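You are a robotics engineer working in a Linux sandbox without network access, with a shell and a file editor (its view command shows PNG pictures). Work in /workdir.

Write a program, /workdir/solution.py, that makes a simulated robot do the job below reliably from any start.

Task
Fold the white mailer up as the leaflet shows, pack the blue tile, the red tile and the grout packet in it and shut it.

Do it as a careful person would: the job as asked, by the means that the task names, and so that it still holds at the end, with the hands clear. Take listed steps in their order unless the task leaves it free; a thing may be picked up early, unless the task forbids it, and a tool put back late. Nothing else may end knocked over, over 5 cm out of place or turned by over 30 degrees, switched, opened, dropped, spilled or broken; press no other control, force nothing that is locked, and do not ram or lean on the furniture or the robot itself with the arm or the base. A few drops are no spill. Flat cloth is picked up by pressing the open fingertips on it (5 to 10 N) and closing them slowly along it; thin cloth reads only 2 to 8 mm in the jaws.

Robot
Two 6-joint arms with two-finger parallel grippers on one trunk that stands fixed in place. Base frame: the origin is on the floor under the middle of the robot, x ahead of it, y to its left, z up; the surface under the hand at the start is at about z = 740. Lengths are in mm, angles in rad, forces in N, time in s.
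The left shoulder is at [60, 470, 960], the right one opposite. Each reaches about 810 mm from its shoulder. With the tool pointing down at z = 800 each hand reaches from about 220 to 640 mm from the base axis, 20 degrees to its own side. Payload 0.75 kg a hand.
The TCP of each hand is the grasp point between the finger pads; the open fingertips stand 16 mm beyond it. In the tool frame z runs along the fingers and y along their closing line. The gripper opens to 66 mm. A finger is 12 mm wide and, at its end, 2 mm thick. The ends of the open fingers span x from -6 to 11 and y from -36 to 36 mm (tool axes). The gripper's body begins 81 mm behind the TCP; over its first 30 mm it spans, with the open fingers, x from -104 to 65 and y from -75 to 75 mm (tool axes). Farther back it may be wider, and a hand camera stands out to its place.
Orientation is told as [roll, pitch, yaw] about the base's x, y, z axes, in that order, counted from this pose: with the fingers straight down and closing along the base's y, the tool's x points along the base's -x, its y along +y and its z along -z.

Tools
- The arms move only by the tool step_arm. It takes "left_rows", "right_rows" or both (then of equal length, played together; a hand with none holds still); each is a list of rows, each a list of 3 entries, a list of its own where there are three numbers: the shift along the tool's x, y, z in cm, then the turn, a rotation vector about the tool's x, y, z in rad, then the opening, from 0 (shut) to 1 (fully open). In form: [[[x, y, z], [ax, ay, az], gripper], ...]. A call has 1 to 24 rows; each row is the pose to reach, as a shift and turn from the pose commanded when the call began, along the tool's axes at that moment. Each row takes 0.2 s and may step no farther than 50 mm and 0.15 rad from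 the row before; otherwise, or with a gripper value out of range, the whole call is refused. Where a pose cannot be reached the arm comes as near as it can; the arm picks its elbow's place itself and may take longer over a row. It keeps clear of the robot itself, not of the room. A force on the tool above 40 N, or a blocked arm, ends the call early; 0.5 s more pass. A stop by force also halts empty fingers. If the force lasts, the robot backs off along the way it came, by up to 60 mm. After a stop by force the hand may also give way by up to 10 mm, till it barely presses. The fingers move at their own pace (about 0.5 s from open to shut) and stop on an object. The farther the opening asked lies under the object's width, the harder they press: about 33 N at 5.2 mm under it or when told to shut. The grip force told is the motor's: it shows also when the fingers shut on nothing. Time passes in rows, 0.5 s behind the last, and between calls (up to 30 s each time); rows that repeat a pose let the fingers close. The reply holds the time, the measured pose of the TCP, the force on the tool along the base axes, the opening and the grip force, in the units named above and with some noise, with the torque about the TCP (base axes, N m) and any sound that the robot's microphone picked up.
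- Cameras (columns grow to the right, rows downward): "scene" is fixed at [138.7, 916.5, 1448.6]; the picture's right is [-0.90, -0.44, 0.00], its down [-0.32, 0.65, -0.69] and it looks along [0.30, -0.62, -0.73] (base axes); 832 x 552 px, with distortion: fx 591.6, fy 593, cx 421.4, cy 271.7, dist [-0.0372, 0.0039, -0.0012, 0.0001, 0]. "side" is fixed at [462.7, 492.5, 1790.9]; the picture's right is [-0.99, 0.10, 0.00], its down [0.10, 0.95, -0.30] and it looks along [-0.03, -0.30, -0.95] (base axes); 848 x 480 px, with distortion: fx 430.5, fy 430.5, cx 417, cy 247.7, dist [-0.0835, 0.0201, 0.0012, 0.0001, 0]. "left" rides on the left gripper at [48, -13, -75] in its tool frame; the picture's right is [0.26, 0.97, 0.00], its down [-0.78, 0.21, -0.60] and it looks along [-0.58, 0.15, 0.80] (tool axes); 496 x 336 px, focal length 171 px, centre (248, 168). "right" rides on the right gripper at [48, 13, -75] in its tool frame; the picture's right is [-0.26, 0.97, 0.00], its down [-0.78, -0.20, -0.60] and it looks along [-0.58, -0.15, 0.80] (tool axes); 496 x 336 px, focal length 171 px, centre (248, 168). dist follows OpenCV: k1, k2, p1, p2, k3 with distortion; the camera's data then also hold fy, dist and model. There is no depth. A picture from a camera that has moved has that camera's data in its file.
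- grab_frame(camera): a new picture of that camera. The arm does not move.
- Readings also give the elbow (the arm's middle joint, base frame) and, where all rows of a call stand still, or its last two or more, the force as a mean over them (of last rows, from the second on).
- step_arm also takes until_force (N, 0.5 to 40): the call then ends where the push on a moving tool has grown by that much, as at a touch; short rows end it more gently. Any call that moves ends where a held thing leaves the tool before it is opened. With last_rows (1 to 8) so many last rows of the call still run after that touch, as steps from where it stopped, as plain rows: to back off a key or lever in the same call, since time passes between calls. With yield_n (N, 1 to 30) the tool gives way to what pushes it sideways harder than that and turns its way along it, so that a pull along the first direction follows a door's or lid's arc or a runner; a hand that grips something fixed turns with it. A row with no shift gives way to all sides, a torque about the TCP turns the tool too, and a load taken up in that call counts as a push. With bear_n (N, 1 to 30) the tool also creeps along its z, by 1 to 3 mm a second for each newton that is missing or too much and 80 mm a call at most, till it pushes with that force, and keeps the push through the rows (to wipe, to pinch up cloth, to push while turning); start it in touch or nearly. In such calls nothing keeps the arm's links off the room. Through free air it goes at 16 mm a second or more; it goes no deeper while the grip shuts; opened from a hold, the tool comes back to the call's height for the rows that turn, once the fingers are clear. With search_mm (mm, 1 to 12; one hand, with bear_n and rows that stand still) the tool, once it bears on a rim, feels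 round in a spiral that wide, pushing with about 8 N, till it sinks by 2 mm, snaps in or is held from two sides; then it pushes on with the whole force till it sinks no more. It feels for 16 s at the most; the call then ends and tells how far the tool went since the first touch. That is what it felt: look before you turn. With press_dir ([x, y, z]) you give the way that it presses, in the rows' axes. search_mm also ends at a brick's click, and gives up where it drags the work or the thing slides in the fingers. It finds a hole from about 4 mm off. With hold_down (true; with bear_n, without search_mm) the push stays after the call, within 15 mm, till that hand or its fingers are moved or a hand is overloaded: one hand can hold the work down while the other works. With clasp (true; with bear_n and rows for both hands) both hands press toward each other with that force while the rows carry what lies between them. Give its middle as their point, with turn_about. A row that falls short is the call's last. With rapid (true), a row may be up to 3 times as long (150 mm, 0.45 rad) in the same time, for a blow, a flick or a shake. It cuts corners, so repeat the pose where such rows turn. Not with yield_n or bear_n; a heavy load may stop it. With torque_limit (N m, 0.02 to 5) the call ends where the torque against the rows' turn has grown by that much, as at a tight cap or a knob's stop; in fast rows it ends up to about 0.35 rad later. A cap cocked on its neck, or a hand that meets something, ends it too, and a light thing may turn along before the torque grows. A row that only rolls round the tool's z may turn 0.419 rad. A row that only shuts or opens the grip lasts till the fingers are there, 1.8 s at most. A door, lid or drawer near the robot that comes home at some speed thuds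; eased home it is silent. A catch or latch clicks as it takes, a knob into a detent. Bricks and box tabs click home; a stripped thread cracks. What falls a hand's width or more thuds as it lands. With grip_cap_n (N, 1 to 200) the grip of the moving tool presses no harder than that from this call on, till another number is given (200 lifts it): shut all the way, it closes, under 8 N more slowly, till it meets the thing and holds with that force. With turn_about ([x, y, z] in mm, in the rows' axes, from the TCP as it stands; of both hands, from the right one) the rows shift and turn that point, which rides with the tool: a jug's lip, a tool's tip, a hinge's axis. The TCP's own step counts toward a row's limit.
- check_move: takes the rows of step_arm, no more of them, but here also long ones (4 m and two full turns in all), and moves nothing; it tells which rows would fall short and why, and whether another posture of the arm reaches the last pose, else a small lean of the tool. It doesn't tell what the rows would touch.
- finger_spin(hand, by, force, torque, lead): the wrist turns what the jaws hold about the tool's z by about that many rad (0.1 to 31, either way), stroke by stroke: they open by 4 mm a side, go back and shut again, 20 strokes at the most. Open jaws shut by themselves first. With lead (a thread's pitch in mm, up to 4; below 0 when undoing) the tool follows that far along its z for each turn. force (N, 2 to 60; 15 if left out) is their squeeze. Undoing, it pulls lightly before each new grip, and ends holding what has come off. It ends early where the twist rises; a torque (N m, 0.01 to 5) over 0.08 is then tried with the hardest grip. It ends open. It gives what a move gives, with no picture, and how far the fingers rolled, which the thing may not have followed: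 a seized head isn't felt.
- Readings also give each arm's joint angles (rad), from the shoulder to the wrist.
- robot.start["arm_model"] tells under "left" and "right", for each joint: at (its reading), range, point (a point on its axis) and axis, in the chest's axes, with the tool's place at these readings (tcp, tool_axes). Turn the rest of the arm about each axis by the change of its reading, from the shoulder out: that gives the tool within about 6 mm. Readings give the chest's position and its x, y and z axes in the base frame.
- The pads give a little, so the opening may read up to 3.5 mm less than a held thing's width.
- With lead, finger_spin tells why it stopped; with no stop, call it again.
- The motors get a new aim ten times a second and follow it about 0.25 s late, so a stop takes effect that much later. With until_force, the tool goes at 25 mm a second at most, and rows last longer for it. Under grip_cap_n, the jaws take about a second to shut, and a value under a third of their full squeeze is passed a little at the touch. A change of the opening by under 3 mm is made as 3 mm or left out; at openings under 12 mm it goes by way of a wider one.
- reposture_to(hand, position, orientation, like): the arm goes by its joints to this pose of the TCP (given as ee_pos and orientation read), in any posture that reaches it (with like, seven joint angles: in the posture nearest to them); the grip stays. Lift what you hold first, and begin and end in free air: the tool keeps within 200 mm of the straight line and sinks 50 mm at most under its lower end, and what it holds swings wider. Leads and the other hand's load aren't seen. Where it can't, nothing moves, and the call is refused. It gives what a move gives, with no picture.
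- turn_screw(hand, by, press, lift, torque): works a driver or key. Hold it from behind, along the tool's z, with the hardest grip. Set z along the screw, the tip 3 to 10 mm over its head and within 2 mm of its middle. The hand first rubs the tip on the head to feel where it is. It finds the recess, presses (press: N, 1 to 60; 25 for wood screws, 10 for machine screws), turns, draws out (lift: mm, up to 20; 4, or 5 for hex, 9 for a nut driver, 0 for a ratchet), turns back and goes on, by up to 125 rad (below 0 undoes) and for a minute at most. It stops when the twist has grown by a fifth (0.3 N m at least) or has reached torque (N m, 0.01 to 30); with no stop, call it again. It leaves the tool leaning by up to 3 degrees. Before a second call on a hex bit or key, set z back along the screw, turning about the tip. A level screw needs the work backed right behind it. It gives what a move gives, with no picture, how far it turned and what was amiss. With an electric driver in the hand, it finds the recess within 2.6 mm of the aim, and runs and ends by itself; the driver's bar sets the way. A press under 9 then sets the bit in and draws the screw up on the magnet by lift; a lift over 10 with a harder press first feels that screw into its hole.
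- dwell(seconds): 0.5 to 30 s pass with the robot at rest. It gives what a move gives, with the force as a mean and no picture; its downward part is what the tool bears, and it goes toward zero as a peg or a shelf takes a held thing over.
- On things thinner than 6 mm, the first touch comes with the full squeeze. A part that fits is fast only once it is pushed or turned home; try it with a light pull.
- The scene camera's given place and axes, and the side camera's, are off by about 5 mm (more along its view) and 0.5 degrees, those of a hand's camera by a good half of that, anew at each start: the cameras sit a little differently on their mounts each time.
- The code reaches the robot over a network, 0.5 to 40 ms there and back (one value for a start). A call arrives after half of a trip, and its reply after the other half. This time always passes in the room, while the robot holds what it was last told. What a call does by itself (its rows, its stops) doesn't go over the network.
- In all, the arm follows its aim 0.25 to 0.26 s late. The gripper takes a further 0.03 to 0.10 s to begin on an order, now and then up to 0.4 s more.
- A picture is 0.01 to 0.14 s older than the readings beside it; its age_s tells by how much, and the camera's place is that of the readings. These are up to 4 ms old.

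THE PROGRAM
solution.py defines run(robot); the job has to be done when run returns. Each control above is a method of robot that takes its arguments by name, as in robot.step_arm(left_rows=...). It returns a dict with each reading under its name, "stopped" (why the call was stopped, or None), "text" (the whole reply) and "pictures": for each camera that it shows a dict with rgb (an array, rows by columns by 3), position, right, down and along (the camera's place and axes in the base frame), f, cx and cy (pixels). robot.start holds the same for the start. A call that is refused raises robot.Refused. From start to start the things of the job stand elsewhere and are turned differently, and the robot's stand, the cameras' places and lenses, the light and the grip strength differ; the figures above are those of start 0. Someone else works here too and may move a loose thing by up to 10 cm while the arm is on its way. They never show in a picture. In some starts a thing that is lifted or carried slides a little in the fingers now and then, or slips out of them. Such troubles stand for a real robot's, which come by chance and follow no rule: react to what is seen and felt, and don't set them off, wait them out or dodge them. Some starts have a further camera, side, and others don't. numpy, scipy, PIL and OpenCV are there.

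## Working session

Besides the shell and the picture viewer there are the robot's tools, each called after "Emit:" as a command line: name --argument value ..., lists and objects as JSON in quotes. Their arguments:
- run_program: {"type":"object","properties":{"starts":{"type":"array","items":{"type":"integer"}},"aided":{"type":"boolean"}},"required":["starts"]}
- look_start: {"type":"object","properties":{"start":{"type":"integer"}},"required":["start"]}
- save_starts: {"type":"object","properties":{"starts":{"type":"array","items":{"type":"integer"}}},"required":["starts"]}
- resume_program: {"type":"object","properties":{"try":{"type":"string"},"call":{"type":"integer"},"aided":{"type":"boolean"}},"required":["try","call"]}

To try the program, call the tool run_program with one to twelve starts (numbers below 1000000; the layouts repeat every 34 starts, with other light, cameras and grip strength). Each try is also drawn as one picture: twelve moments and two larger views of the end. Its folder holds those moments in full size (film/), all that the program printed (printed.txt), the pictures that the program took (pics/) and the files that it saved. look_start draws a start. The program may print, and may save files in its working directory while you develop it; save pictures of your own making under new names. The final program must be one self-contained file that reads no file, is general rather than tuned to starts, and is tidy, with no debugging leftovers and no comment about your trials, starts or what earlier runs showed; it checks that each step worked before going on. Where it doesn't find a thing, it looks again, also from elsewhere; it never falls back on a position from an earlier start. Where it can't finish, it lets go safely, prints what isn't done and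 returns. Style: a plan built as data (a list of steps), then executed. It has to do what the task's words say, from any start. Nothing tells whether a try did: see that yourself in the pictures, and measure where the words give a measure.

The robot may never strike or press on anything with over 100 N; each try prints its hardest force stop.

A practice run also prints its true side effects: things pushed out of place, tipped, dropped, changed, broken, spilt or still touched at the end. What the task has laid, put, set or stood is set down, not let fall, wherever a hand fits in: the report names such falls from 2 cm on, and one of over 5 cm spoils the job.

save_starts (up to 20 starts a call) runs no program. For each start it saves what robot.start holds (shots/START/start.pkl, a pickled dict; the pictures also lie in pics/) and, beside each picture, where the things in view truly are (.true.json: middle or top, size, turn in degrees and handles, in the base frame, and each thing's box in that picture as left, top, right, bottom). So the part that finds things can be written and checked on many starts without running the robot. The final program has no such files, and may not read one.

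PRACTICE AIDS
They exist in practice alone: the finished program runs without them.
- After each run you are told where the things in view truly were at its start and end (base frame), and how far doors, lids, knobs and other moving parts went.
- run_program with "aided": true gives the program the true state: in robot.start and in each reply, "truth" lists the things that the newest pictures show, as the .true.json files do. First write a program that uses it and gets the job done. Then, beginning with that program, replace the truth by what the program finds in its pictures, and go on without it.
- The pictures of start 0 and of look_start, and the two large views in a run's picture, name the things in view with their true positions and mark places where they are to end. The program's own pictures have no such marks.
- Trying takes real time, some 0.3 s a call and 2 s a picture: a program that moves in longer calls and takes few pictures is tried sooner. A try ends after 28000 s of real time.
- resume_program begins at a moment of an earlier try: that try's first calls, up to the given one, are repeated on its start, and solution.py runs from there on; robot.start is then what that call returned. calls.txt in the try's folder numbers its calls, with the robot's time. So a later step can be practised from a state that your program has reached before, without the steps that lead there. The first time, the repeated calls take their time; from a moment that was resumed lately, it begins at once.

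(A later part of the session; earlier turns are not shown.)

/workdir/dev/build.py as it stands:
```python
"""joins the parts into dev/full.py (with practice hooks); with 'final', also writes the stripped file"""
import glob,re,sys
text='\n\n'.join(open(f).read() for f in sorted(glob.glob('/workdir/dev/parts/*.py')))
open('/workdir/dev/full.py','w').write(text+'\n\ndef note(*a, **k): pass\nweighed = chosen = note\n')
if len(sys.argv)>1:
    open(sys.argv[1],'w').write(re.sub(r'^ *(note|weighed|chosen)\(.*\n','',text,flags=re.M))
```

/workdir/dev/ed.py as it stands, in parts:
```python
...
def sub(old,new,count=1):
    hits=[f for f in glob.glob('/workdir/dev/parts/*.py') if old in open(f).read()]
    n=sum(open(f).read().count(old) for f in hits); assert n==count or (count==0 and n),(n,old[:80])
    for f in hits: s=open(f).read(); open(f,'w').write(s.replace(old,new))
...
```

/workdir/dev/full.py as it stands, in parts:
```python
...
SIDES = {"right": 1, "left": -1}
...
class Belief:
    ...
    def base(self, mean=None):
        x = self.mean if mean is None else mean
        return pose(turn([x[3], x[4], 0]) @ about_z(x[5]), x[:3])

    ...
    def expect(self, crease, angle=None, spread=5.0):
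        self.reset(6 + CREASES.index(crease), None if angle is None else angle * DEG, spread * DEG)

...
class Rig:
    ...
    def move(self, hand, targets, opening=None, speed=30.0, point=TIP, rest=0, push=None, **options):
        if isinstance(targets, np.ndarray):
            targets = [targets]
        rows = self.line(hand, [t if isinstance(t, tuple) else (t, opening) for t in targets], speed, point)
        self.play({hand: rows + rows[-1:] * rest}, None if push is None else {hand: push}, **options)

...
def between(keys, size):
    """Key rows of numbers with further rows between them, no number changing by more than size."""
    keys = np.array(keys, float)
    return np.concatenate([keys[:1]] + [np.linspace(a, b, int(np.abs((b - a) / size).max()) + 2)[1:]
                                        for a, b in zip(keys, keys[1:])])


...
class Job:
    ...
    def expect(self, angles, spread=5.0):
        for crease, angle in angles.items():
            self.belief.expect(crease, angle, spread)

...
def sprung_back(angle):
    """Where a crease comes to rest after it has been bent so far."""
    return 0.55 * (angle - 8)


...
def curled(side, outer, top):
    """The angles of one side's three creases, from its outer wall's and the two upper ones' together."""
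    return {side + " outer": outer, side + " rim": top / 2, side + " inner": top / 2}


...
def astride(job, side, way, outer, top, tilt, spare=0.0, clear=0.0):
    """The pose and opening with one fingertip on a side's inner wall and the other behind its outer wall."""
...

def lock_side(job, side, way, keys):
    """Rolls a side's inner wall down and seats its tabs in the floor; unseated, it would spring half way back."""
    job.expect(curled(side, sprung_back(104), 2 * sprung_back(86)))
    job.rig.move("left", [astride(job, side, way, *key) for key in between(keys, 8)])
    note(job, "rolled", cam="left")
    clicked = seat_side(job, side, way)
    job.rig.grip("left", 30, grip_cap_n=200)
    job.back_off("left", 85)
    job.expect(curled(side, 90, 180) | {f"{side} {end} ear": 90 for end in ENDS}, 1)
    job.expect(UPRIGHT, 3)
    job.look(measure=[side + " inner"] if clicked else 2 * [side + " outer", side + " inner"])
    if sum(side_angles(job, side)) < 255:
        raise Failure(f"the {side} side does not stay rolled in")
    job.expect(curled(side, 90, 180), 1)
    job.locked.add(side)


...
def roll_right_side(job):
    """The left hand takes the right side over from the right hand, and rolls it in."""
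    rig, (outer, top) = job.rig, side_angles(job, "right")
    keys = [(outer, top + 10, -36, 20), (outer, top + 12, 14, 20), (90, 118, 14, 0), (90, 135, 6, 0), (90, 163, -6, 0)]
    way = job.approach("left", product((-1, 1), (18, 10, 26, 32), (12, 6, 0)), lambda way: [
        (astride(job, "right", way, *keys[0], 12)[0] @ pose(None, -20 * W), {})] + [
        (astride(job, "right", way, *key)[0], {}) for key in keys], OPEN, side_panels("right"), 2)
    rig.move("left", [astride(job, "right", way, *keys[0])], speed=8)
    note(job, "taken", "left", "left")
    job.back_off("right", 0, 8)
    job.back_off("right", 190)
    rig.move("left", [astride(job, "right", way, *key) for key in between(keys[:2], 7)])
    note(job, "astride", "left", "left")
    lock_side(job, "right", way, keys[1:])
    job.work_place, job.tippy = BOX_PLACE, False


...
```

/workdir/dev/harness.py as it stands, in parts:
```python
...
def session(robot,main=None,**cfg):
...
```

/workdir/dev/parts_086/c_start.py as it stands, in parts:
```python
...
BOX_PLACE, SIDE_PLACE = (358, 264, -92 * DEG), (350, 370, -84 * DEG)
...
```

Emit:
resume_program --try "087_start8023" --call 324 --aided true

```text
start 8023: the program ran to its end; ended at 570 s after 44 calls; force stops 0; side effects: sample box right side is still touched; sample box right inner is still touched; picture: runs/097_start8023/film.png
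truly, at the start (base frame, mm): white mailer middle [386.0, 282.0, 741.0], turned -58.0 degrees; blue tile middle [364.0, -165.0, 757.0], turned -49.0 degrees; white mailer inside top [389.0, 284.0, 742.0], turned -58.0 degrees; red tile middle [429.0, -111.0, 757.0], turned -49.0 degrees; grout packet middle [495.0, -57.0, 758.0], turned -54.0 degrees; sample board middle [429.0, -111.0, 744.0], turned -51.0 degrees; white mailer front wall middle [305.0, 232.0, 741.0], turned to 0.0 degrees (shut 90.0, open 0.0); white mailer right outer wall middle [454.0, 172.0, 741.0], turned to 0.0 degrees (shut 90.0, open 0.0); white mailer right front ear middle [370.0, 130.0, 741.0], turned to -0.0 degrees (shut 90.0, open 0.0); white mailer right wall top middle [473.0, 141.0, 741.0], turned to 0.0 degrees (shut 90.0, open 0.0); white mailer back wall middle [466.0, 332.0, 741.0], turned to -0.0 degrees (shut 90.0, open 0.0); white mailer right back ear middle [528.0, 229.0, 741.0], turned to 0.0 degrees (shut 90.0, open 0.0); white mailer right inner wall middle [492.0, 110.0, 741.0], turned to 0.0 degrees (shut 90.0, open 0.0); white mailer left outer wall middle [317.0, 393.0, 741.0], turned to -0.0 degrees (shut 90.0, open 0.0); white mailer left front ear middle [243.0, 336.0, 741.0], turned to -0.0 degrees (shut 90.0, open 0.0); white mailer left back ear middle [402.0, 434.0, 741.0], turned to 0.0 degrees (shut 90.0, open 0.0)
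truly, at the end (base frame, mm): white mailer middle [364.0, 272.0, 741.0], turned -93.0 degrees; blue tile middle [364.0, -165.0, 757.0], turned -49.0 degrees; white mailer inside top [368.0, 272.0, 742.0], turned -93.0 degrees; red tile middle [429.0, -111.0, 757.0], turned -49.0 degrees; grout packet middle [495.0, -57.0, 758.0], turned -54.0 degrees; white mailer right wall top middle [359.0, 178.0, 809.0], turned to 101.5 degrees (shut 90.0, open 0.0); white mailer right inner wall middle [360.0, 194.0, 777.0], turned to 55.3 degrees (shut 90.0, open 0.0); white mailer right outer wall middle [359.0, 176.0, 775.0], turned to 89.8 degrees (shut 90.0, open 0.0); white mailer right front ear middle [326.0, 180.0, 773.0], turned to 89.6 degrees (shut 90.0, open 0.0); white mailer back wall middle [425.0, 269.0, 775.0], turned to 89.4 degrees (shut 90.0, open 0.0); white mailer right lid wing middle [461.0, 154.0, 854.0], turned to 0.4 degrees (shut 90.0, open 0.0); white mailer front wall middle [303.0, 275.0, 775.0], turned to 90.5 degrees (shut 90.0, open 0.0); white mailer lid middle [466.0, 267.0, 853.0], turned to -41.5 degrees (shut 90.0, open 0.0); white mailer left inner wall middle [369.0, 363.0, 776.0], turned to 91.8 degrees (shut 90.0, open 0.0); white mailer left back ear middle [403.0, 364.0, 774.0], turned to 89.6 degrees (shut 90.0, open 0.0); white mailer left wall top middle [369.0, 366.0, 809.0], turned to 88.3 degrees (shut 90.0, open 0.0)
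truly, parts that move: white mailer front wall turns from 90 (shut) to 0 (open) degrees: 0 at the start, 0 to 90.5 on the way, 90.5 at the end; white mailer right outer wall turns from 90 (shut) to 0 (open) degrees: 0 at the start, 0 to 89.8 on the way, 89.8 at the end; white mailer right front ear turns from 90 (shut) to 0 (open) degrees: -0 at the start, -0 to 89.6 on the way, 89.6 at the end; white mailer right wall top turns from 90 (shut) to 0 (open) degrees: 0 at the start, 0 to 101.5 on the way, 101.5 at the end; white mailer back wall turns from 90 (shut) to 0 (open) degrees: -0 at the start, -0 to 89.4 on the way, 89.4 at the end; white mailer right back ear turns from 90 (shut) to 0 (open) degrees: 0 at the start, 0 to 89.3 on the way, 89.3 at the end; white mailer right inner wall turns from 90 (shut) to 0 (open) degrees: 0 at the start, 0 to 55.3 on the way, 55.3 at the end; white mailer left outer wall turns from 90 (shut) to 0 (open) degrees: -0 at the start, -0 to -0 on the way, -0 at the end
res [ 5.3  0.8 -1.1] planned end [87.3 17.8 28.5]
[ 86 107  14  20   0] out 80.2 rim 89 in 8 F 90.5 B 89.4 [362.0, 263.0, 741.0] 0 tip [82. 22. 67.] g 65.9 F [-1.  2.  2.] clicks 0
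[ 87 107  12  13   3] out 81.6 rim 89 in 8 F 90.5 B 89.4 [362.0, 264.0, 741.0] 0 tip [78. 21. 68.] g 61.6 F [ 7. -9. -3.] clicks 0
[ 89 106  11   7   7] out 82.9 rim 89 in 8 F 90.5 B 89.4 [362.0, 264.0, 741.0] 0 tip [74. 21. 68.] g 56.9 F [ 8. -9. -4.] clicks 0
[ 90 106   9   0  10] out 83.3 rim 89 in 8 F 90.5 B 89.4 [363.0, 273.0, 741.0] 0 tip [65. 22. 69.] g 50.8 F [ 7. -9. -2.] clicks 0
[ 90 112   6   0  11] out 83.2 rim 93 in 8 F 90.5 B 89.4 [363.0, 273.0, 741.0] 0 tip [66. 22. 66.] g 50.8 F [ 6. -8. -3.] clicks 0
[ 90 118   2   0  12] out 83.8 rim 88 in 18 F 90.5 B 89.4 [364.0, 273.0, 741.0] 0 tip [66. 22. 64.] g 46.8 F [ 5. -7. -0.] clicks 0
[ 90 124   0   0  12] out 84.0 rim 82 in 28 F 90.5 B 89.4 [364.0, 273.0, 741.0] 0 tip [67. 22. 62.] g 46.8 F [ 6. -7. -0.] clicks 0
[ 90 129  -1   0  12] out 84.7 rim 76 in 39 F 90.5 B 89.4 [364.0, 274.0, 741.0] 0 tip [67. 21. 60.] g 42.8 F [ 5. -6. -0.] clicks 0
[ 90 135  -3   0  12] out 85.3 rim 70 in 53 F 90.5 B 89.4 [365.0, 273.0, 741.0] 0 tip [69. 22. 57.] g 40.0 F [ 5. -5. -0.] clicks 0
[ 90 142  -4   0  12] out 87.8 rim 84 in 48 F 90.5 B 89.4 [364.0, 273.0, 741.0] 0 tip [70. 21. 50.] g 36.0 F [ 0. -2.  5.] clicks 0
[ 90 149  -4   0  12] out 88.9 rim 94 in 45 F 90.5 B 89.4 [364.0, 271.0, 741.0] 0 tip [72. 20. 46.] g 32.4 F [ 1. -2.  4.] clicks 0
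[ 90 156  -5   0  12] out 89.7 rim 101 in 48 F 90.5 B 89.4 [364.0, 273.0, 741.0] 0 tip [73. 20. 44.] g 24.1 F [ 1. -1.  5.] clicks 0
[ 90 163  -6   0  12] out 89.8 rim 102 in 55 F 90.5 B 89.4 [364.0, 272.0, 741.0] 0 tip [75. 20. 42.] g 20.5 F [ 1. -1.  5.] clicks 0
```

```bash
cd /workdir
cat dev/parts/b_job.py; grep -n "def slide_mailer" -B32 -A48 dev/parts/c_start.py
```

```text
# --------------------------------------------------------------------- job

U, V, W = np.eye(3)


def compass(bearing):
    return np.array([np.cos(bearing * DEG), np.sin(bearing * DEG), 0])


def slant(angle, towards):
    """The direction that leans from straight down towards another by so many degrees."""
    return np.sin(angle * DEG) * np.asarray(towards) - np.cos(angle * DEG) * W


def steps(first, last, size):
    return np.linspace(first, last, int(np.ceil(abs(last - first) / size)) + 1)


def between(keys, size):
    """Key rows of numbers with further rows between them, no number changing by more than size."""
    keys = np.array(keys, float)
    return np.concatenate([keys[:1]] + [np.linspace(a, b, int(np.abs((b - a) / size).max()) + 2)[1:]
                                        for a, b in zip(keys, keys[1:])])


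def both_ways(*angles):
    return [s * angle for angle in angles for s in (1, -1) if angle or s > 0]


def raised(frame, height):
    return pose(None, height * W) @ frame


def lying_at(x, y, yaw, height=0.0):
    return pose(about_z(yaw), [x, y, TABLE + height])


def pad(opening, side=1):
    """The inner edge of one fingertip."""
    return TIP + [0, side * opening / 2, 0]


def hovering(position, tilt=0, bearing=0, spin=0):
    """The pose of a hand that is spun about the vertical and then leans towards a bearing."""
    rotation = turn(tilt * DEG * compass(bearing - 90)) @ about_z(spin * DEG) @ DOWN
    return pose(rotation, np.add(position, TABLE * W) - rotation @ TIP)


PARKED = {"left": hovering([330, 520, 170]), "right": hovering([310, -290, 190])}


class Job:
    """What is known of the work, and the means of looking at it and getting at it."""

    def __init__(self, robot):
        self.rig = Rig(robot)
        self.belief = self.rig.belief
        self.cameras = (*self.rig.arms, *self.rig.fixed)
        self.things, self.stowed, self.ways, self.tries = {}, {}, {}, Counter()
        self.last_seen = dict.fromkeys(GOODS, lying_at(450, 0, 0))
        self.leaflet = np.zeros((0, 3))
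        self.calibrated, self.locked = set(), set()
        self.work_place = self.board_home = self.board_aside = None
        self.lid_home = self.tippy = self.cramped = False

    def angle(self, crease):
        return self.belief.angles()[crease]

    def expect(self, angles, spread=5.0):
        for crease, angle in angles.items():
            self.belief.expect(crease, angle, spread)

    def under_board(self):
        """Points of the blank on which the board lies."""
        card, board = card_cloud(self.belief.panels()), self.things.get("board", pose())
        return card[(np.abs(place(inverse(board), card)) < np.multiply(SIZES["board"], [0.5, 0.5, 1]) - 5).all(1), :2]

    def view(self, name):
        """A new view of the mailer, in which the board counts as hiding what it lies on."""
        view = self.rig.view(name)
        view.hidden |= hull_mask(view.picture, view.camera,
                                 [CUBE * 12 + [x, y, TABLE + 10] for x, y in self.under_board()], 3)
        return view

    def look(self, *cameras, measure=()):
        """Looks at the mailer (with all cameras if none is named), and tells how far it is from where it was."""
        belief, cameras = self.belief, cameras or self.cameras
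        views, mean, cov = [self.view(name) for name in cameras], belief.mean.copy(), belief.cov.copy()
        for radius in (0, 40, 120):
            if radius:
                views += [self.view(name) for name in self.cameras if all(view.name != name for view in views)]
                belief.relocate([view for view in views if view.camera[2, 3] > TABLE + 220], radius)
            if belief.observe(views, measure):
                return np.abs(place(belief.base(mean), 100 * CUBE) - place(belief.base(), 100 * CUBE)).max()
            belief.mean, belief.cov = mean.copy(), cov.copy()
        raise Failure("the mailer does not look as it should")

    def at(self, position, pointing, closing, point=TIP):
        return hand_pose(self.belief.base(), position, pointing, np.asarray(closing, float), point)

    def local(self, name, angles=()):
        """A panel's frame in the mailer's, with some creases at other angles."""
        return unfold(np.eye(4), self.belief.angles() | dict(angles))[name]

    def lying(self, *more):
        return [name for name, frame in self.belief.panels().items() if frame[2, 2] > 0.9] + list(more)

    def obstacles(self, angles=(), without=()):
        card = card_cloud(unfold(self.belief.base(), self.belief.angles() | dict(angles)), without)
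        things = self.things | {name: self.belief.base() @ frame for name, frame in self.stowed.items()}
        return np.concatenate([card] + [place(frame, block(name, max(SIZES[name]) // 25 + 2))
                                        for name, frame in things.items() if name not in without])

    def in_turn(self, task, options):
        """Some options, starting one further on each time that a task is tried."""
        options = list(options)
        first = self.tries[task] % len(options)
        self.tries[task] += 1
        return options[first:] + options[:first]

    def roomiest(self, hand, options, path, opening, without=(), shared=np.inf, enough=20.0):
        """The option whose path (poses, each with the creases' angles then) keeps farthest from all else.

        The other arm counts only for the first few poses, if their number is given as shared."""
        other, clouds, best = self.rig.cloud(OTHER[hand]), None, (0.0, None)
        for option in options:
            poses, angles = zip(*path(option))
            clouds = clouds or [np.r_[self.obstacles(a, without), other[:0 if k >= shared else None]]
                                for k, a in enumerate(angles)]
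            rows, room = self.rig.posture(hand, poses)
            weighed(self, hand, option, room, rows, opening, poses, clouds)
            if room > best[0]:
                room = min(room, *(self.rig.gap(hand, q, opening, cloud) for q, cloud in zip(rows, clouds)))
                best = max(best, (room, option), key=lambda pair: pair[0])
            if best[0] >= enough:
                break
        chosen(best)
        if best[1] is None:
            raise NoRoom(f"the {hand} hand has no room to work")
        return best[1]

    def approach(self, hand, options, path, opening, without=(), shared=np.inf, enough=20.0):
        """Picks the roomiest option and takes the hand to the start of its path, again if the mailer has moved."""
        options = list(options)
        for _ in range(3):
            option = self.roomiest(hand, options, path, opening, without, shared, enough)
            poses = [tool for tool, _ in path(option)]
            self.go(hand, poses[0], opening, 2, poses[1:])
            if self.look(hand) < 15:
                return option
        raise Failure("the mailer does not stay in its place")

    def go(self, hand, target, opening=None, rest=0, then=()):
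        self.ways.pop(hand, None)
        travel = partial(self.rig.travel, hand, target, opening, self.obstacles(), rest, then)
        try:
            travel()
        except FellShort:
            travel()

    def back_off(self, hand, distance, lift=0, opening=None):
        self.ways.pop(hand, None)
        self.rig.move(hand, raised(self.rig.aimed(hand), lift) @ pose(None, -distance * W), opening, 15)

    def park(self, hand):
        if np.abs(self.rig.aimed(hand) - PARKED[hand]).max() > 20:
            self.go(hand, PARKED[hand], OPEN)
```

```bash
cd /workdir; grep -n "def slide_mailer\|BOX_PLACE =\|def in_place\|def tow" dev/parts/*.py; cat dev/parts/e_tow.py
```

```text
dev/parts/c_start.py:165:def in_place(job, slack=1.0):
dev/parts/e_tow.py:42:def tow_by_ear(job):
dev/parts/e_tow.py:94:def tow(job):
dev/parts/e_tow.py:110:def slide_mailer(job):
# -------------------------------------------------------- moving the mailer

EARS = [("left", "front"), ("left", "back"), ("right", "back"), ("right", "front")]


def on_ear(job, way, angle, opening=0.0, out=0.0):
    """The pose in which an ear's edge, at some angle, lies on the left hand's lower finger."""
    (side, end), yaw, spin = way
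    ear, s = f"{side} {end} ear", SIDES[side]
    lie = job.local(ear, {ear: max(angle, 40)})[:3, :3]
    return job.at(place(job.local(ear, {ear: angle}), [s * (EAR_HINGE + EAR_LENGTH), ENDS[end] * 90, -CARD / 2]),
                  lie @ (compass(yaw) * [-s, 1, 1]), spin * lie[:, 2], pad(opening + CARD, -spin) + (out - 18) * W)


def hold_board(job):
    """Holds the board down with the right hand, astride the thing that lies farthest from the blank."""
    if "right" not in job.calibrated:
        calibrate(job, "right")

    def tool(way, height):
        name, lean, spin = way
        return raised(job.things[name] @ grasp(spin, lean, 0), height - 4)

    names = sorted(GOODS, key=lambda name: -np.linalg.norm(job.things[name][:2, 3] - job.under_board().mean(0)))
    way = job.roomiest("right", product(names, both_ways(0, 15, 30, 45), (1, -1)),
                       lambda way: [(tool(way, 50), {}), (tool(way, 0), {})], OPEN, job.lying(*SIZES), enough=8)
    job.go("right", tool(way, 50), OPEN, 2, [tool(way, 0)])
    if not sight(job, way[0], [job.rig.view("right")]):
        raise Failure(f"the {way[0]} is no longer where it was")
    job.rig.move("right", [tool(way, 30), tool(way, 0)], speed=10)
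    job.rig.move("right", tool(way, 0), push=-9 * W)
    note(job, "board held", "right", "right")


def way_out(job, grip):
    """The nearest place to which a straight pull at some point draws the blank from under the board."""
    heading = unit(np.r_[grip[:2] - job.under_board().mean(0), 0])
    places = where_mailer(job) + np.arange(20, 240, 10)[:, None] * heading
    return next((where for where in places if clearance(job, [where])[0] > 10), places[-1])


def tow_by_ear(job):
    """Tips an ear up if it lies flat, gets a finger under it, grips it by its faces and tows the blank."""
    rig, gap, ears = job.rig, 32, {where: "%s %s ear" % where for where in EARS}

    def path(way):
        first, shift = max(job.angle(ears[way[0]]), 18), lying_at(*job.work_place) @ inverse(job.belief.base())
        return [(on_ear(job, way, *key), {}) for key in ((first, gap - 10, 50), (first, gap), (80,))] + [
            (shift @ on_ear(job, way, *key), {}) for key in ((80,), (44,), (44, 0, 40))]

    def detour(where):
        grip = place(on_ear(job, (where, 0, 1), 80), TIP)
        return np.linalg.norm(way_out(job, grip) - job.work_place) if len(job.under_board()) else 0

    options = list(product(job.in_turn("tow", sorted(EARS, key=detour)), both_ways(0, 15, 30), (1, -1)))
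    while True:
        where = job.roomiest("left", options, path, gap, NAMES, enough=10)[0]
        with suppress(NoRoom):
            tip_flap(job, ears[where], EAR_LENGTH, ENDS[where[1]] * EAR_SPOTS, 42)
            break
        options = [way for way in options if way[0] != where]
    way = job.approach("left", (way for way in options if way[0] == where), path, gap, NAMES, enough=10)
    first, tool = job.angle(ears[where]), partial(on_ear, job, way)
    rig.move("left", tool(first, gap - 10, 26), speed=8, rest=1)
    rig.settle("left")
    rig.move("left", [tool(first, gap - 10, 9), tool(first + 4, gap - 3)], speed=5)
    note(job, "under", cam="left")
    rig.move("left", [(tool(*key), key[1]) for key in between([(first + 4, gap), (max(first, 38), 14)], 6)]
             + [(tool(max(first, 40)), 14)])
    rig.grip("left", 0)
    note(job, "grip", cam="left")
    rig.move("left", [tool(angle) for angle in steps(max(first, 40), 80, 7)], rest=1)
    job.expect({ears[where]: 80})
    job.look("left", *rig.fixed, measure=[ears[where]])
    if not bent(job, ears[where], 68):
        raise Failure(f"the {ears[where]} is not between the fingers")
    tow(job)
    hinge, axis = (job.belief.panels()[ears[where]][:3] @ [*v, 0, k] for v, k in zip(PANELS[ears[where]][1:3], (1, 0)))
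    rig.move("left", [nudge([0, 0, 0, *(angle * DEG * axis)], hinge) @ rig.aimed("left") for angle in steps(0, -36, 6)])
    rig.grip("left", 20)
    job.back_off("left", 40)
    job.expect({ears[where]: 44})
    job.look("left", *rig.fixed)


def way_round(job, here, goal):
    """Places that lead the mailer to a goal, turning where there is room for that."""
    spots = sorted(product(range(320, 441, 30), range(240, 451, 35)), key=lambda xy: np.hypot(*(xy - here[:2])))
    ways = [[here, goal]] + [[here, (*spot, here[2]), (*spot, goal[2]), goal] for spot in spots]
    enough = min(*clearance(job, [here, goal]), 13) - 3
    return max((between(way, [12, 12, 2.5 * DEG]) for way in ways), key=lambda way: min(*clearance(job, way), enough))


def tow(job):
    """Slides the mailer, which the left hand grips, to where both hands can work on it."""
    rig = job.rig
    for _ in range(4):
        if in_place(job):
            return
        here = where_mailer(job)
        goal = way_out(job, place(rig.tool("left"), TIP)) if len(job.under_board()) else job.work_place
        hold = inverse(lying_at(*here)) @ raised(rig.tool("left"), 0.7)
        note(job, f"route {here * [1, 1, 1 / DEG]} to {goal * np.array([1, 1, 1 / DEG])}")
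        rig.move("left", [lying_at(*where) @ hold for where in way_round(job, here, goal)], rest=1)
        note(job, "slid")
        job.belief.expect_at(*goal, 10)
        job.look("left", *rig.fixed)


def slide_mailer(job):
    job.park("right")
    if "left" in job.locked:
        grip_left_wall(job)
        tow(job)
        job.rig.grip("left", 30)
        job.back_off("left", 70)
        job.look("left", *job.rig.fixed)
    elif len(job.under_board()):
        hold_board(job)
        tow_by_ear(job)
        job.back_off("right", 50)
        find_board(job, goods_on_board(job))
    else:
        tow_by_ear(job)


def board_push(job, hand, board, goal):
    """Plans a push of the board along one of its axes, with both fingertips against its edge; gives their pose."""
    heading = unit(place(inverse(board), goal[:3, 3])).round()

    def tool(way, frame, clear=0.0, lift=0.0):
        tilt, spin = way
        edge = -heading * (np.abs(heading) @ SIZES["board"] / 2 + 4.5 + clear)
        return hand_pose(frame, edge + (4.5 + lift) * W, slant(tilt, heading), spin * np.cross(W, heading))

    return partial(tool, job.roomiest(hand, product((20, 10, 30, 40, 0, -12), (1, -1)), lambda way: [
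        (tool(way, *key), {}) for key in ((board, 15, 45), (board, 15), (goal, 0), (goal, 15, 45))],
        OPEN, job.lying(*SIZES), shared=0, enough=8))


def push_board(job, hand, goal):
    rig, board = job.rig, job.things["board"]
    tool, heading = board_push(job, hand, board, goal), unit(place(inverse(board), goal[:3, 3])).round()
    job.park(OTHER[hand])
    job.go(hand, tool(board, 15, 45), OPEN, 0, [tool(board, 15), tool(goal), tool(goal, 15, 45)])
    rig.move(hand, tool(board, 15), speed=10, rest=1)
    rig.settle(hand)
    rig.move(hand, tool(goal), speed=5, rest=2)
    note(job, "pushed", hand, hand)
    short = max(rig.miss(hand) @ board[:3, :3] @ heading, 0)
    job.things["board"] = goal @ pose(None, -short * heading)
    rig.move(hand, [tool(goal, short + 10), tool(goal, short + 10, 45)], speed=10)


def goods_on_board(job):
    return np.array([job.things[name][:2, 3] - job.things["board"][:2, 3] for name in GOODS])


def find_board(job, offsets):
    """Finds the board anew by the goods, which lie at known offsets from it."""
    find_things(job, *GOODS)
    job.things["board"] = pose(None, [*np.median(goods_on_board(job) - offsets, 0), 0]) @ job.things["board"]


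def push_board_aside(job):
    offsets = goods_on_board(job)
    push_board(job, "left", job.board_aside)
    find_board(job, offsets)


def push_board_back(job):
    push_board(job, "right", job.board_home)


def board_aside(job):
    return "right" in job.locked or clearance(job, [job.work_place])[0] > 7


def board_back(job):
    return np.linalg.norm((job.things["board"] - job.board_home)[:2, 3]) < BOARD_SLACK
```

```bash
cd /workdir; grep -n "BOX_PLACE" dev/parts/*.py; sed -n 128,200p dev/parts/c_start.py; cat dev/ed.py
```

```text
dev/parts/c_start.py:19:BOX_PLACE, SIDE_PLACE = (358, 264, -92 * DEG), (350, 370, -84 * DEG)
dev/parts/e_sides.py:289:    job.work_place, job.tippy = BOX_PLACE, False
dev/parts/f_pack.py:149:            job.stowed[name], job.work_place = inverse(job.belief.base()) @ job.things.pop(name), BOX_PLACE
    row = np.linalg.svd(goods - goods.mean(0))[2][0]
    job.things["board"] = job.board_home = lying_at(*goods.mean(0), np.arctan2(-row[0], row[1]))
    job.leaflet = cells[cKDTree(job.obstacles()[:, :2]).query(cells)[0] > 25]
    lay_out(job, job.board_home)


def clearance(job, places, board=None):
    """How near the mailer comes to the board and to the leaflet in some places."""
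    board = job.things["board"] if board is None else board
    card = card_cloud(unfold(np.eye(4), job.belief.angles())) * [1, 1, 0]
    card = np.concatenate([place(lying_at(*where), card) for where in places])
    return (box_distance(place(inverse(board), card), np.zeros(3), np.multiply(SIZES["board"], [0.5, 0.5, 50])),
            cKDTree(job.leaflet).query(card[card[:, 0] > 500, :2], distance_upper_bound=60)[0].min(initial=60))


def lay_out(job, home):
    """Picks the place to work at, and the least shift of the board that leaves room there and can be undone."""
    rooms = np.array([min(clearance(job, [where], home)[1], 9) for where in WORK_PLACES])
    places = [where for where, room in zip(WORK_PLACES, rooms) if room >= rooms.max() - 2]
    headings = [heading for heading in (U, -U, V, -V) if home[1, :3] @ heading < -0.4]
    for margin, distance, heading in product((18, 10), (0, 20, 28, 35, *range(50, 160, 15)), headings):
        aside = home @ pose(None, distance * heading)
        roomy = (where for where in places if clearance(job, [where], aside)[0] > (margin if distance else 10))
        with suppress(NoRoom, StopIteration):
            job.work_place, job.board_aside = next(roomy), aside
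            if distance:
                board_push(job, "left", home, aside)
            if distance > BOARD_SLACK:
                board_push(job, "right", aside, home)
            return
    job.work_place, job.board_aside = places[-1], home @ pose(None, 35 * headings[0])


def where_mailer(job):
    return job.belief.mean[[0, 1, 5]]


def in_place(job, slack=1.0):
    return (np.abs(where_mailer(job) - job.work_place) < slack * np.array([4, 4, 1.2 * DEG])).all()


import glob,os
def sub(old,new,count=1):
    hits=[f for f in glob.glob('/workdir/dev/parts/*.py') if old in open(f).read()]
    n=sum(open(f).read().count(old) for f in hits); assert n==count or (count==0 and n),(n,old[:80])
    for f in hits: s=open(f).read(); open(f,'w').write(s.replace(old,new))
def redef(name,new):
    """replaces a function or method"""
    import re
    for f in glob.glob('/workdir/dev/parts/*.py'):
        s=open(f).read(); ind=re.match(r' *',new.lstrip('\n'))[0]; m=re.search(rf'^{ind}def {name}\(.*\n(?:(?:{ind} +.*)?\n)*',s,re.M)
        if m: tail=m[0][len(m[0].rstrip('\n')):]; open(f,'w').write(s[:m.start()]+(new.strip('\n')+tail if new.strip() else '')+s[m.end():]); return
    assert 0,name
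import atexit; atexit.register(lambda:os.system('python3 /workdir/dev/build.py'))
```

```bash
cd /workdir/dev; cat > /tmp/e1.py <<'EOF'
from ed import *
sub('''def lock_side(job, side, way, keys):
    """Rolls a side's inner wall down and seats its tabs in the floor; unseated, it would spring half way back."""
    job.expect(curled(side, sprung_back(104), 2 * sprung_back(86)))
    job.rig.move("left", [astride(job, side, way, *key) for key in between(keys, 8)])
''','''def lock_side(job, side, way, keys, drawn=0.0):
    """Rolls a side's inner wall down and seats its tabs in the floor; unseated, it would spring half way back.

    A loose box is drawn along meanwhile: that keeps the outer wall upright, or the inner one rides up on the ears."""
    rows, keys = [], between(keys, 8)
    job.expect(curled(side, sprung_back(104), 2 * sprung_back(86)))
    for key in keys:
        job.belief.mean[:2] -= SIDES[side] * drawn / len(keys) * job.belief.base()[:2, 0]
        rows.append(astride(job, side, way, *key))
    job.rig.move("left", rows)
''')
sub('''    keys = [(outer, top + 10, -36, 20), (outer, top + 12, 14, 20), (90, 118, 14, 0), (90, 135, 6, 0), (90, 163, -6, 0)]
''','''    keys = [(outer, top + 10, -36, 20), (outer, top + 12, 14, 20), (90, 112, 9, 0), (90, 120, 1, 0), (90, 135, -4, 0),
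            (90, 163, -6, 0)]
''')
sub('lock_side(job, "right", way, keys[1:])','lock_side(job, "right", way, keys[1:], drawn=13)')
EOF
PYTHONPATH=. python3 /tmp/e1.py; cat > exp.py <<'EOF'
from harness import *
# faults: note tags or move names, in order; '+name' only waits for that move. drops: rows with a load before it is let fall
F={}
def run(robot):
    n=int(os.getcwd().rsplit('start')[-1])
    session(robot,fails=7,faults=F.get(n,[]))
EOF
cp exp.py exp_plain.py; python3 dry.py "(0,33)" 2>&1 | tail -8
```

```text
0 t=798 (18s) !shove [ 19. -30.]
33 t=792 (16s) 
```

Emit:
run_program --starts '[8021,8023,8012,8020,8014,8003,9010,9011,9012,9013,9014,9015]' --aided true

```text
start 8021: the program ran to its end; ended at 796 s after 465 calls; force stops 0; side effects: none; picture: runs/098_start8021/film.png
truly, at the start (base frame, mm): white mailer middle [334.0, 155.0, 741.0], turned -123.0 degrees; blue tile middle [629.0, -143.0, 758.0], turned 62.0 degrees; white mailer inside top [338.0, 153.0, 742.0], turned -123.0 degrees; red tile middle [556.0, -100.0, 759.0], turned 62.0 degrees; grout packet middle [482.0, -57.0, 760.0], turned 57.0 degrees; white mailer left outer wall middle [405.0, 265.0, 741.0], turned to -0.1 degrees (shut 90.0, open 0.0); white mailer back wall middle [414.0, 104.0, 741.0], turned to 0.0 degrees (shut 90.0, open 0.0); white mailer left wall top middle [425.0, 295.0, 741.0], turned to 0.0 degrees (shut 90.0, open 0.0); white mailer left back ear middle [478.0, 206.0, 741.0], turned to -0.0 degrees (shut 90.0, open 0.0); white mailer front wall middle [255.0, 207.0, 741.0], turned to 0.0 degrees (shut 90.0, open 0.0); white mailer left front ear middle [321.0, 308.0, 741.0], turned to -0.0 degrees (shut 90.0, open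 0.0); white mailer left inner wall middle [444.0, 325.0, 741.0], turned to 0.0 degrees (shut 90.0, open 0.0); white mailer right lid wing middle [433.0, -43.0, 741.0], turned to -0.0 degrees (shut 90.0, open 0.0); white mailer right outer wall middle [264.0, 46.0, 741.0], turned to 0.1 degrees (shut 90.0, open 0.0); white mailer right back ear middle [347.0, 3.0, 741.0], turned to 0.1 degrees (shut 90.0, open 0.0); white mailer lid middle [493.0, 53.0, 741.0], turned to -0.0 degrees (shut 90.0, open 0.0)
truly, at the end (base frame, mm): white mailer middle [366.0, 266.0, 741.0], turned -94.0 degrees; blue tile middle [628.0, -143.0, 757.0], turned 62.0 degrees; white mailer inside top [370.0, 266.0, 742.0], turned -94.0 degrees; red tile middle [555.0, -100.0, 757.0], turned 62.0 degrees; grout packet middle [482.0, -58.0, 758.0], turned 57.0 degrees; white mailer left wall top middle [372.0, 360.0, 809.0], turned to 88.9 degrees (shut 90.0, open 0.0); white mailer left lid wing middle [476.0, 373.0, 854.0], turned to 0.2 degrees (shut 90.0, open 0.0); white mailer left outer wall middle [372.0, 362.0, 775.0], turned to 89.6 degrees (shut 90.0, open 0.0); white mailer left inner wall middle [372.0, 357.0, 776.0], turned to 91.4 degrees (shut 90.0, open 0.0); white mailer left back ear middle [406.0, 358.0, 774.0], turned to 89.5 degrees (shut 90.0, open 0.0); white mailer front wall middle [305.0, 270.0, 775.0], turned to 89.8 degrees (shut 90.0, open 0.0); white mailer lid middle [468.0, 260.0, 853.0], turned to -41.4 degrees (shut 90.0, open 0.0); white mailer back wall middle [427.0, 262.0, 775.0], turned to 89.1 degrees (shut 90.0, open 0.0); white mailer tuck flap middle [529.0, 256.0, 921.0], turned to 0.5 degrees (shut 90.0, open 0.0); sample board middle [555.0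, -100.0, 744.0], turned 60.0 degrees; white mailer right front ear middle [326.0, 174.0, 774.0], turned to 87.4 degrees (shut 90.0, open 0.0)
truly, parts that move: white mailer left outer wall turns from 90 (shut) to 0 (open) degrees: -0.1 at the start, -0.1 to 114.6 on the way, 89.6 at the end; white mailer back wall turns from 90 (shut) to 0 (open) degrees: 0 at the start, -0.6 to 91.7 on the way, 89.1 at the end; white mailer left wall top turns from 90 (shut) to 0 (open) degrees: 0 at the start, -0.5 to 103.1 on the way, 88.9 at the end; white mailer left back ear turns from 90 (shut) to 0 (open) degrees: -0 at the start, -0 to 144.3 on the way, 89.5 at the end; white mailer front wall turns from 90 (shut) to 0 (open) degrees: 0 at the start, 0 to 91.8 on the way, 89.8 at the end; white mailer left front ear turns from 90 (shut) to 0 (open) degrees: -0 at the start, -0 to 145.4 on the way, 89.6 at the end; white mailer left inner wall turns from 90 (shut) to 0 (open) degrees: 0 at the start, 0 to 104.1 on the way, 91.4 at the end; white mailer right lid wing turns from 90 (shut) to 0 (open) degrees: -0 at the start, -0 to 0.5 on the way, 0.5 at the end
Could not roll in the right side: the right side did not swing over
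Could not roll in the right side: the left hand has no room to work
Could not roll in the right side: the right side did not swing over
Could not roll in the right side: the left hand has no room to work
Could not roll in the right side: the right side did not swing over
Not done: roll in the right side; set the box straight; pack the blue tile; pack the red tile; pack the grout packet; set the packed box straight; fold the wings in; tuck the flap in; press the lid shut

start 8023: the program ran to its end; ended at 881 s after 558 calls; force stops 0; side effects: none; picture: runs/098_start8023/film.png
truly, at the start (base frame, mm): white mailer middle [386.0, 282.0, 741.0], turned -58.0 degrees; blue tile middle [364.0, -165.0, 757.0], turned -49.0 degrees; white mailer inside top [389.0, 284.0, 742.0], turned -58.0 degrees; red tile middle [429.0, -111.0, 757.0], turned -49.0 degrees; grout packet middle [495.0, -57.0, 758.0], turned -54.0 degrees; sample board middle [429.0, -111.0, 744.0], turned -51.0 degrees; white mailer front wall middle [305.0, 232.0, 741.0], turned to 0.0 degrees (shut 90.0, open 0.0); white mailer right outer wall middle [454.0, 172.0, 741.0], turned to 0.0 degrees (shut 90.0, open 0.0); white mailer right front ear middle [370.0, 130.0, 741.0], turned to -0.0 degrees (shut 90.0, open 0.0); white mailer right wall top middle [473.0, 141.0, 741.0], turned to 0.0 degrees (shut 90.0, open 0.0); white mailer back wall middle [466.0, 332.0, 741.0], turned to -0.0 degrees (shut 90.0, open 0.0); white mailer right back ear middle [528.0, 229.0, 741.0], turned to 0.0 degrees (shut 90.0, open 0.0); white mailer right inner wall middle [492.0, 110.0, 741.0], turned to 0.0 degrees (shut 90.0, open 0.0); white mailer left outer wall middle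 [317.0, 393.0, 741.0], turned to -0.0 degrees (shut 90.0, open 0.0); white mailer left front ear middle [243.0, 336.0, 741.0], turned to -0.0 degrees (shut 90.0, open 0.0); white mailer left back ear middle [402.0, 434.0, 741.0], turned to 0.0 degrees (shut 90.0, open 0.0)
truly, at the end (base frame, mm): white mailer left wall top middle [376.0, 370.0, 809.0], turned to 89.0 degrees (shut 90.0, open 0.0); white mailer left outer wall middle [376.0, 373.0, 775.0], turned to 89.6 degrees (shut 90.0, open 0.0); white mailer left lid wing middle [375.0, 365.0, 781.0], turned to 88.7 degrees (shut 90.0, open 0.0); white mailer left inner wall middle [376.0, 368.0, 776.0], turned to 90.8 degrees (shut 90.0, open 0.0); white mailer lid middle [370.0, 277.0, 807.0], turned to 90.8 degrees (shut 90.0, open 0.0); white mailer front wall middle [308.0, 281.0, 775.0], turned to 89.2 degrees (shut 90.0, open 0.0); white mailer tuck flap middle [310.0, 281.0, 774.0], turned to 88.8 degrees (shut 90.0, open 0.0); sample board middle [429.0, -111.0, 744.0], turned -51.0 degrees; white mailer back wall middle [430.0, 273.0, 775.0], turned to 91.1 degrees (shut 90.0, open 0.0); white mailer right wall top middle [363.0, 183.0, 809.0], turned to 88.2 degrees (shut 90.0, open 0.0); white mailer right inner wall middle [364.0, 186.0, 776.0], turned to 91.6 degrees (shut 90.0, open 0.0)
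truly, parts that move: white mailer front wall turns from 90 (shut) to 0 (open) degrees: 0 at the start, -0.1 to 91.7 on the way, 89.2 at the end; white mailer right outer wall turns from 90 (shut) to 0 (open) degrees: 0 at the start, -3.9 to 90.3 on the way, 89.6 at the end; white mailer right front ear turns from 90 (shut) to 0 (open) degrees: -0 at the start, -0 to 145.7 on the way, 89.5 at the end; white mailer right wall top turns from 90 (shut) to 0 (open) degrees: 0 at the start, -0.3 to 100.9 on the way, 88.2 at the end; white mailer back wall turns from 90 (shut) to 0 (open) degrees: -0 at the start, -0 to 91.2 on the way, 91.1 at the end; white mailer right back ear turns from 90 (shut) to 0 (open) degrees: 0 at the start, 0 to 145 on the way, 89.6 at the end; white mailer right inner wall turns from 90 (shut) to 0 (open) degrees: 0 at the start, 0 to 105.7 on the way, 91.6 at the end; white mailer left outer wall turns from 90 (shut) to 0 (open) degrees: -0 at the start, -0 to 115 on the way, 89.6 at the end

start 8012: the program ran to its end; ended at 818 s after 539 calls; force stops 0; side effects: none; picture: runs/098_start8012/film.png
truly, at the start (base frame, mm): white mailer middle [335.0, 269.0, 741.0], turned -62.0 degrees; blue tile middle [506.0, -31.0, 757.0], turned 97.0 degrees; white mailer inside top [339.0, 271.0, 742.0], turned -62.0 degrees; red tile middle [421.0, -38.0, 757.0], turned 97.0 degrees; grout packet middle [337.0, -45.0, 758.0], turned 92.0 degrees; white mailer back wall middle [420.0, 313.0, 741.0], turned to -0.0 degrees (shut 90.0, open 0.0); white mailer right back ear middle [474.0, 206.0, 741.0], turned to 0.0 degrees (shut 90.0, open 0.0); white mailer right front ear middle [309.0, 119.0, 741.0], turned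 to -0.0 degrees (shut 90.0, open 0.0); sample board middle [421.0, -38.0, 744.0], turned 95.0 degrees; white mailer right outer wall middle [396.0, 154.0, 741.0], turned to 0.0 degrees (shut 90.0, open 0.0); white mailer lid middle [503.0, 357.0, 741.0], turned to 0.0 degrees (shut 90.0, open 0.0); white mailer left back ear middle [362.0, 420.0, 741.0], turned to 0.0 degrees (shut 90.0, open 0.0); white mailer front wall middle [252.0, 225.0, 741.0], turned to 0.0 degrees (shut 90.0, open 0.0); white mailer left outer wall middle [275.0, 384.0, 741.0], turned to -0.0 degrees (shut 90.0, open 0.0); white mailer right wall top middle [412.0, 122.0, 741.0], turned to 0.0 degrees (shut 90.0, open 0.0); white mailer right lid wing middle [557.0, 257.0, 741.0], turned to 0.0 degrees (shut 90.0, open 0.0)
truly, at the end (base frame, mm): white mailer left wall top middle [358.0, 364.0, 809.0], turned to 87.8 degrees (shut 90.0, open 0.0); white mailer left outer wall middle [358.0, 366.0, 775.0], turned to 89.6 degrees (shut 90.0, open 0.0); white mailer left inner wall middle [358.0, 361.0, 776.0], turned to 92.3 degrees (shut 90.0, open 0.0); white mailer lid middle [358.0, 270.0, 807.0], turned to 90.8 degrees (shut 90.0, open 0.0); white mailer front wall middle [297.0, 270.0, 775.0], turned to 89.2 degrees (shut 90.0, open 0.0); white mailer tuck flap middle [299.0, 270.0, 774.0], turned to 88.8 degrees (shut 90.0, open 0.0); white mailer back wall middle [419.0, 270.0, 775.0], turned to 91.1 degrees (shut 90.0, open 0.0); sample board middle [422.0, -42.0, 744.0], turned 96.0 degrees; white mailer right wall top middle [359.0, 176.0, 809.0], turned to 87.6 degrees (shut 90.0, open 0.0); white mailer right lid wing middle [358.0, 182.0, 781.0], turned to 89.2 degrees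 (shut 90.0, open 0.0); white mailer right inner wall middle [359.0, 179.0, 776.0], turned to 91.8 degrees (shut 90.0, open 0.0)
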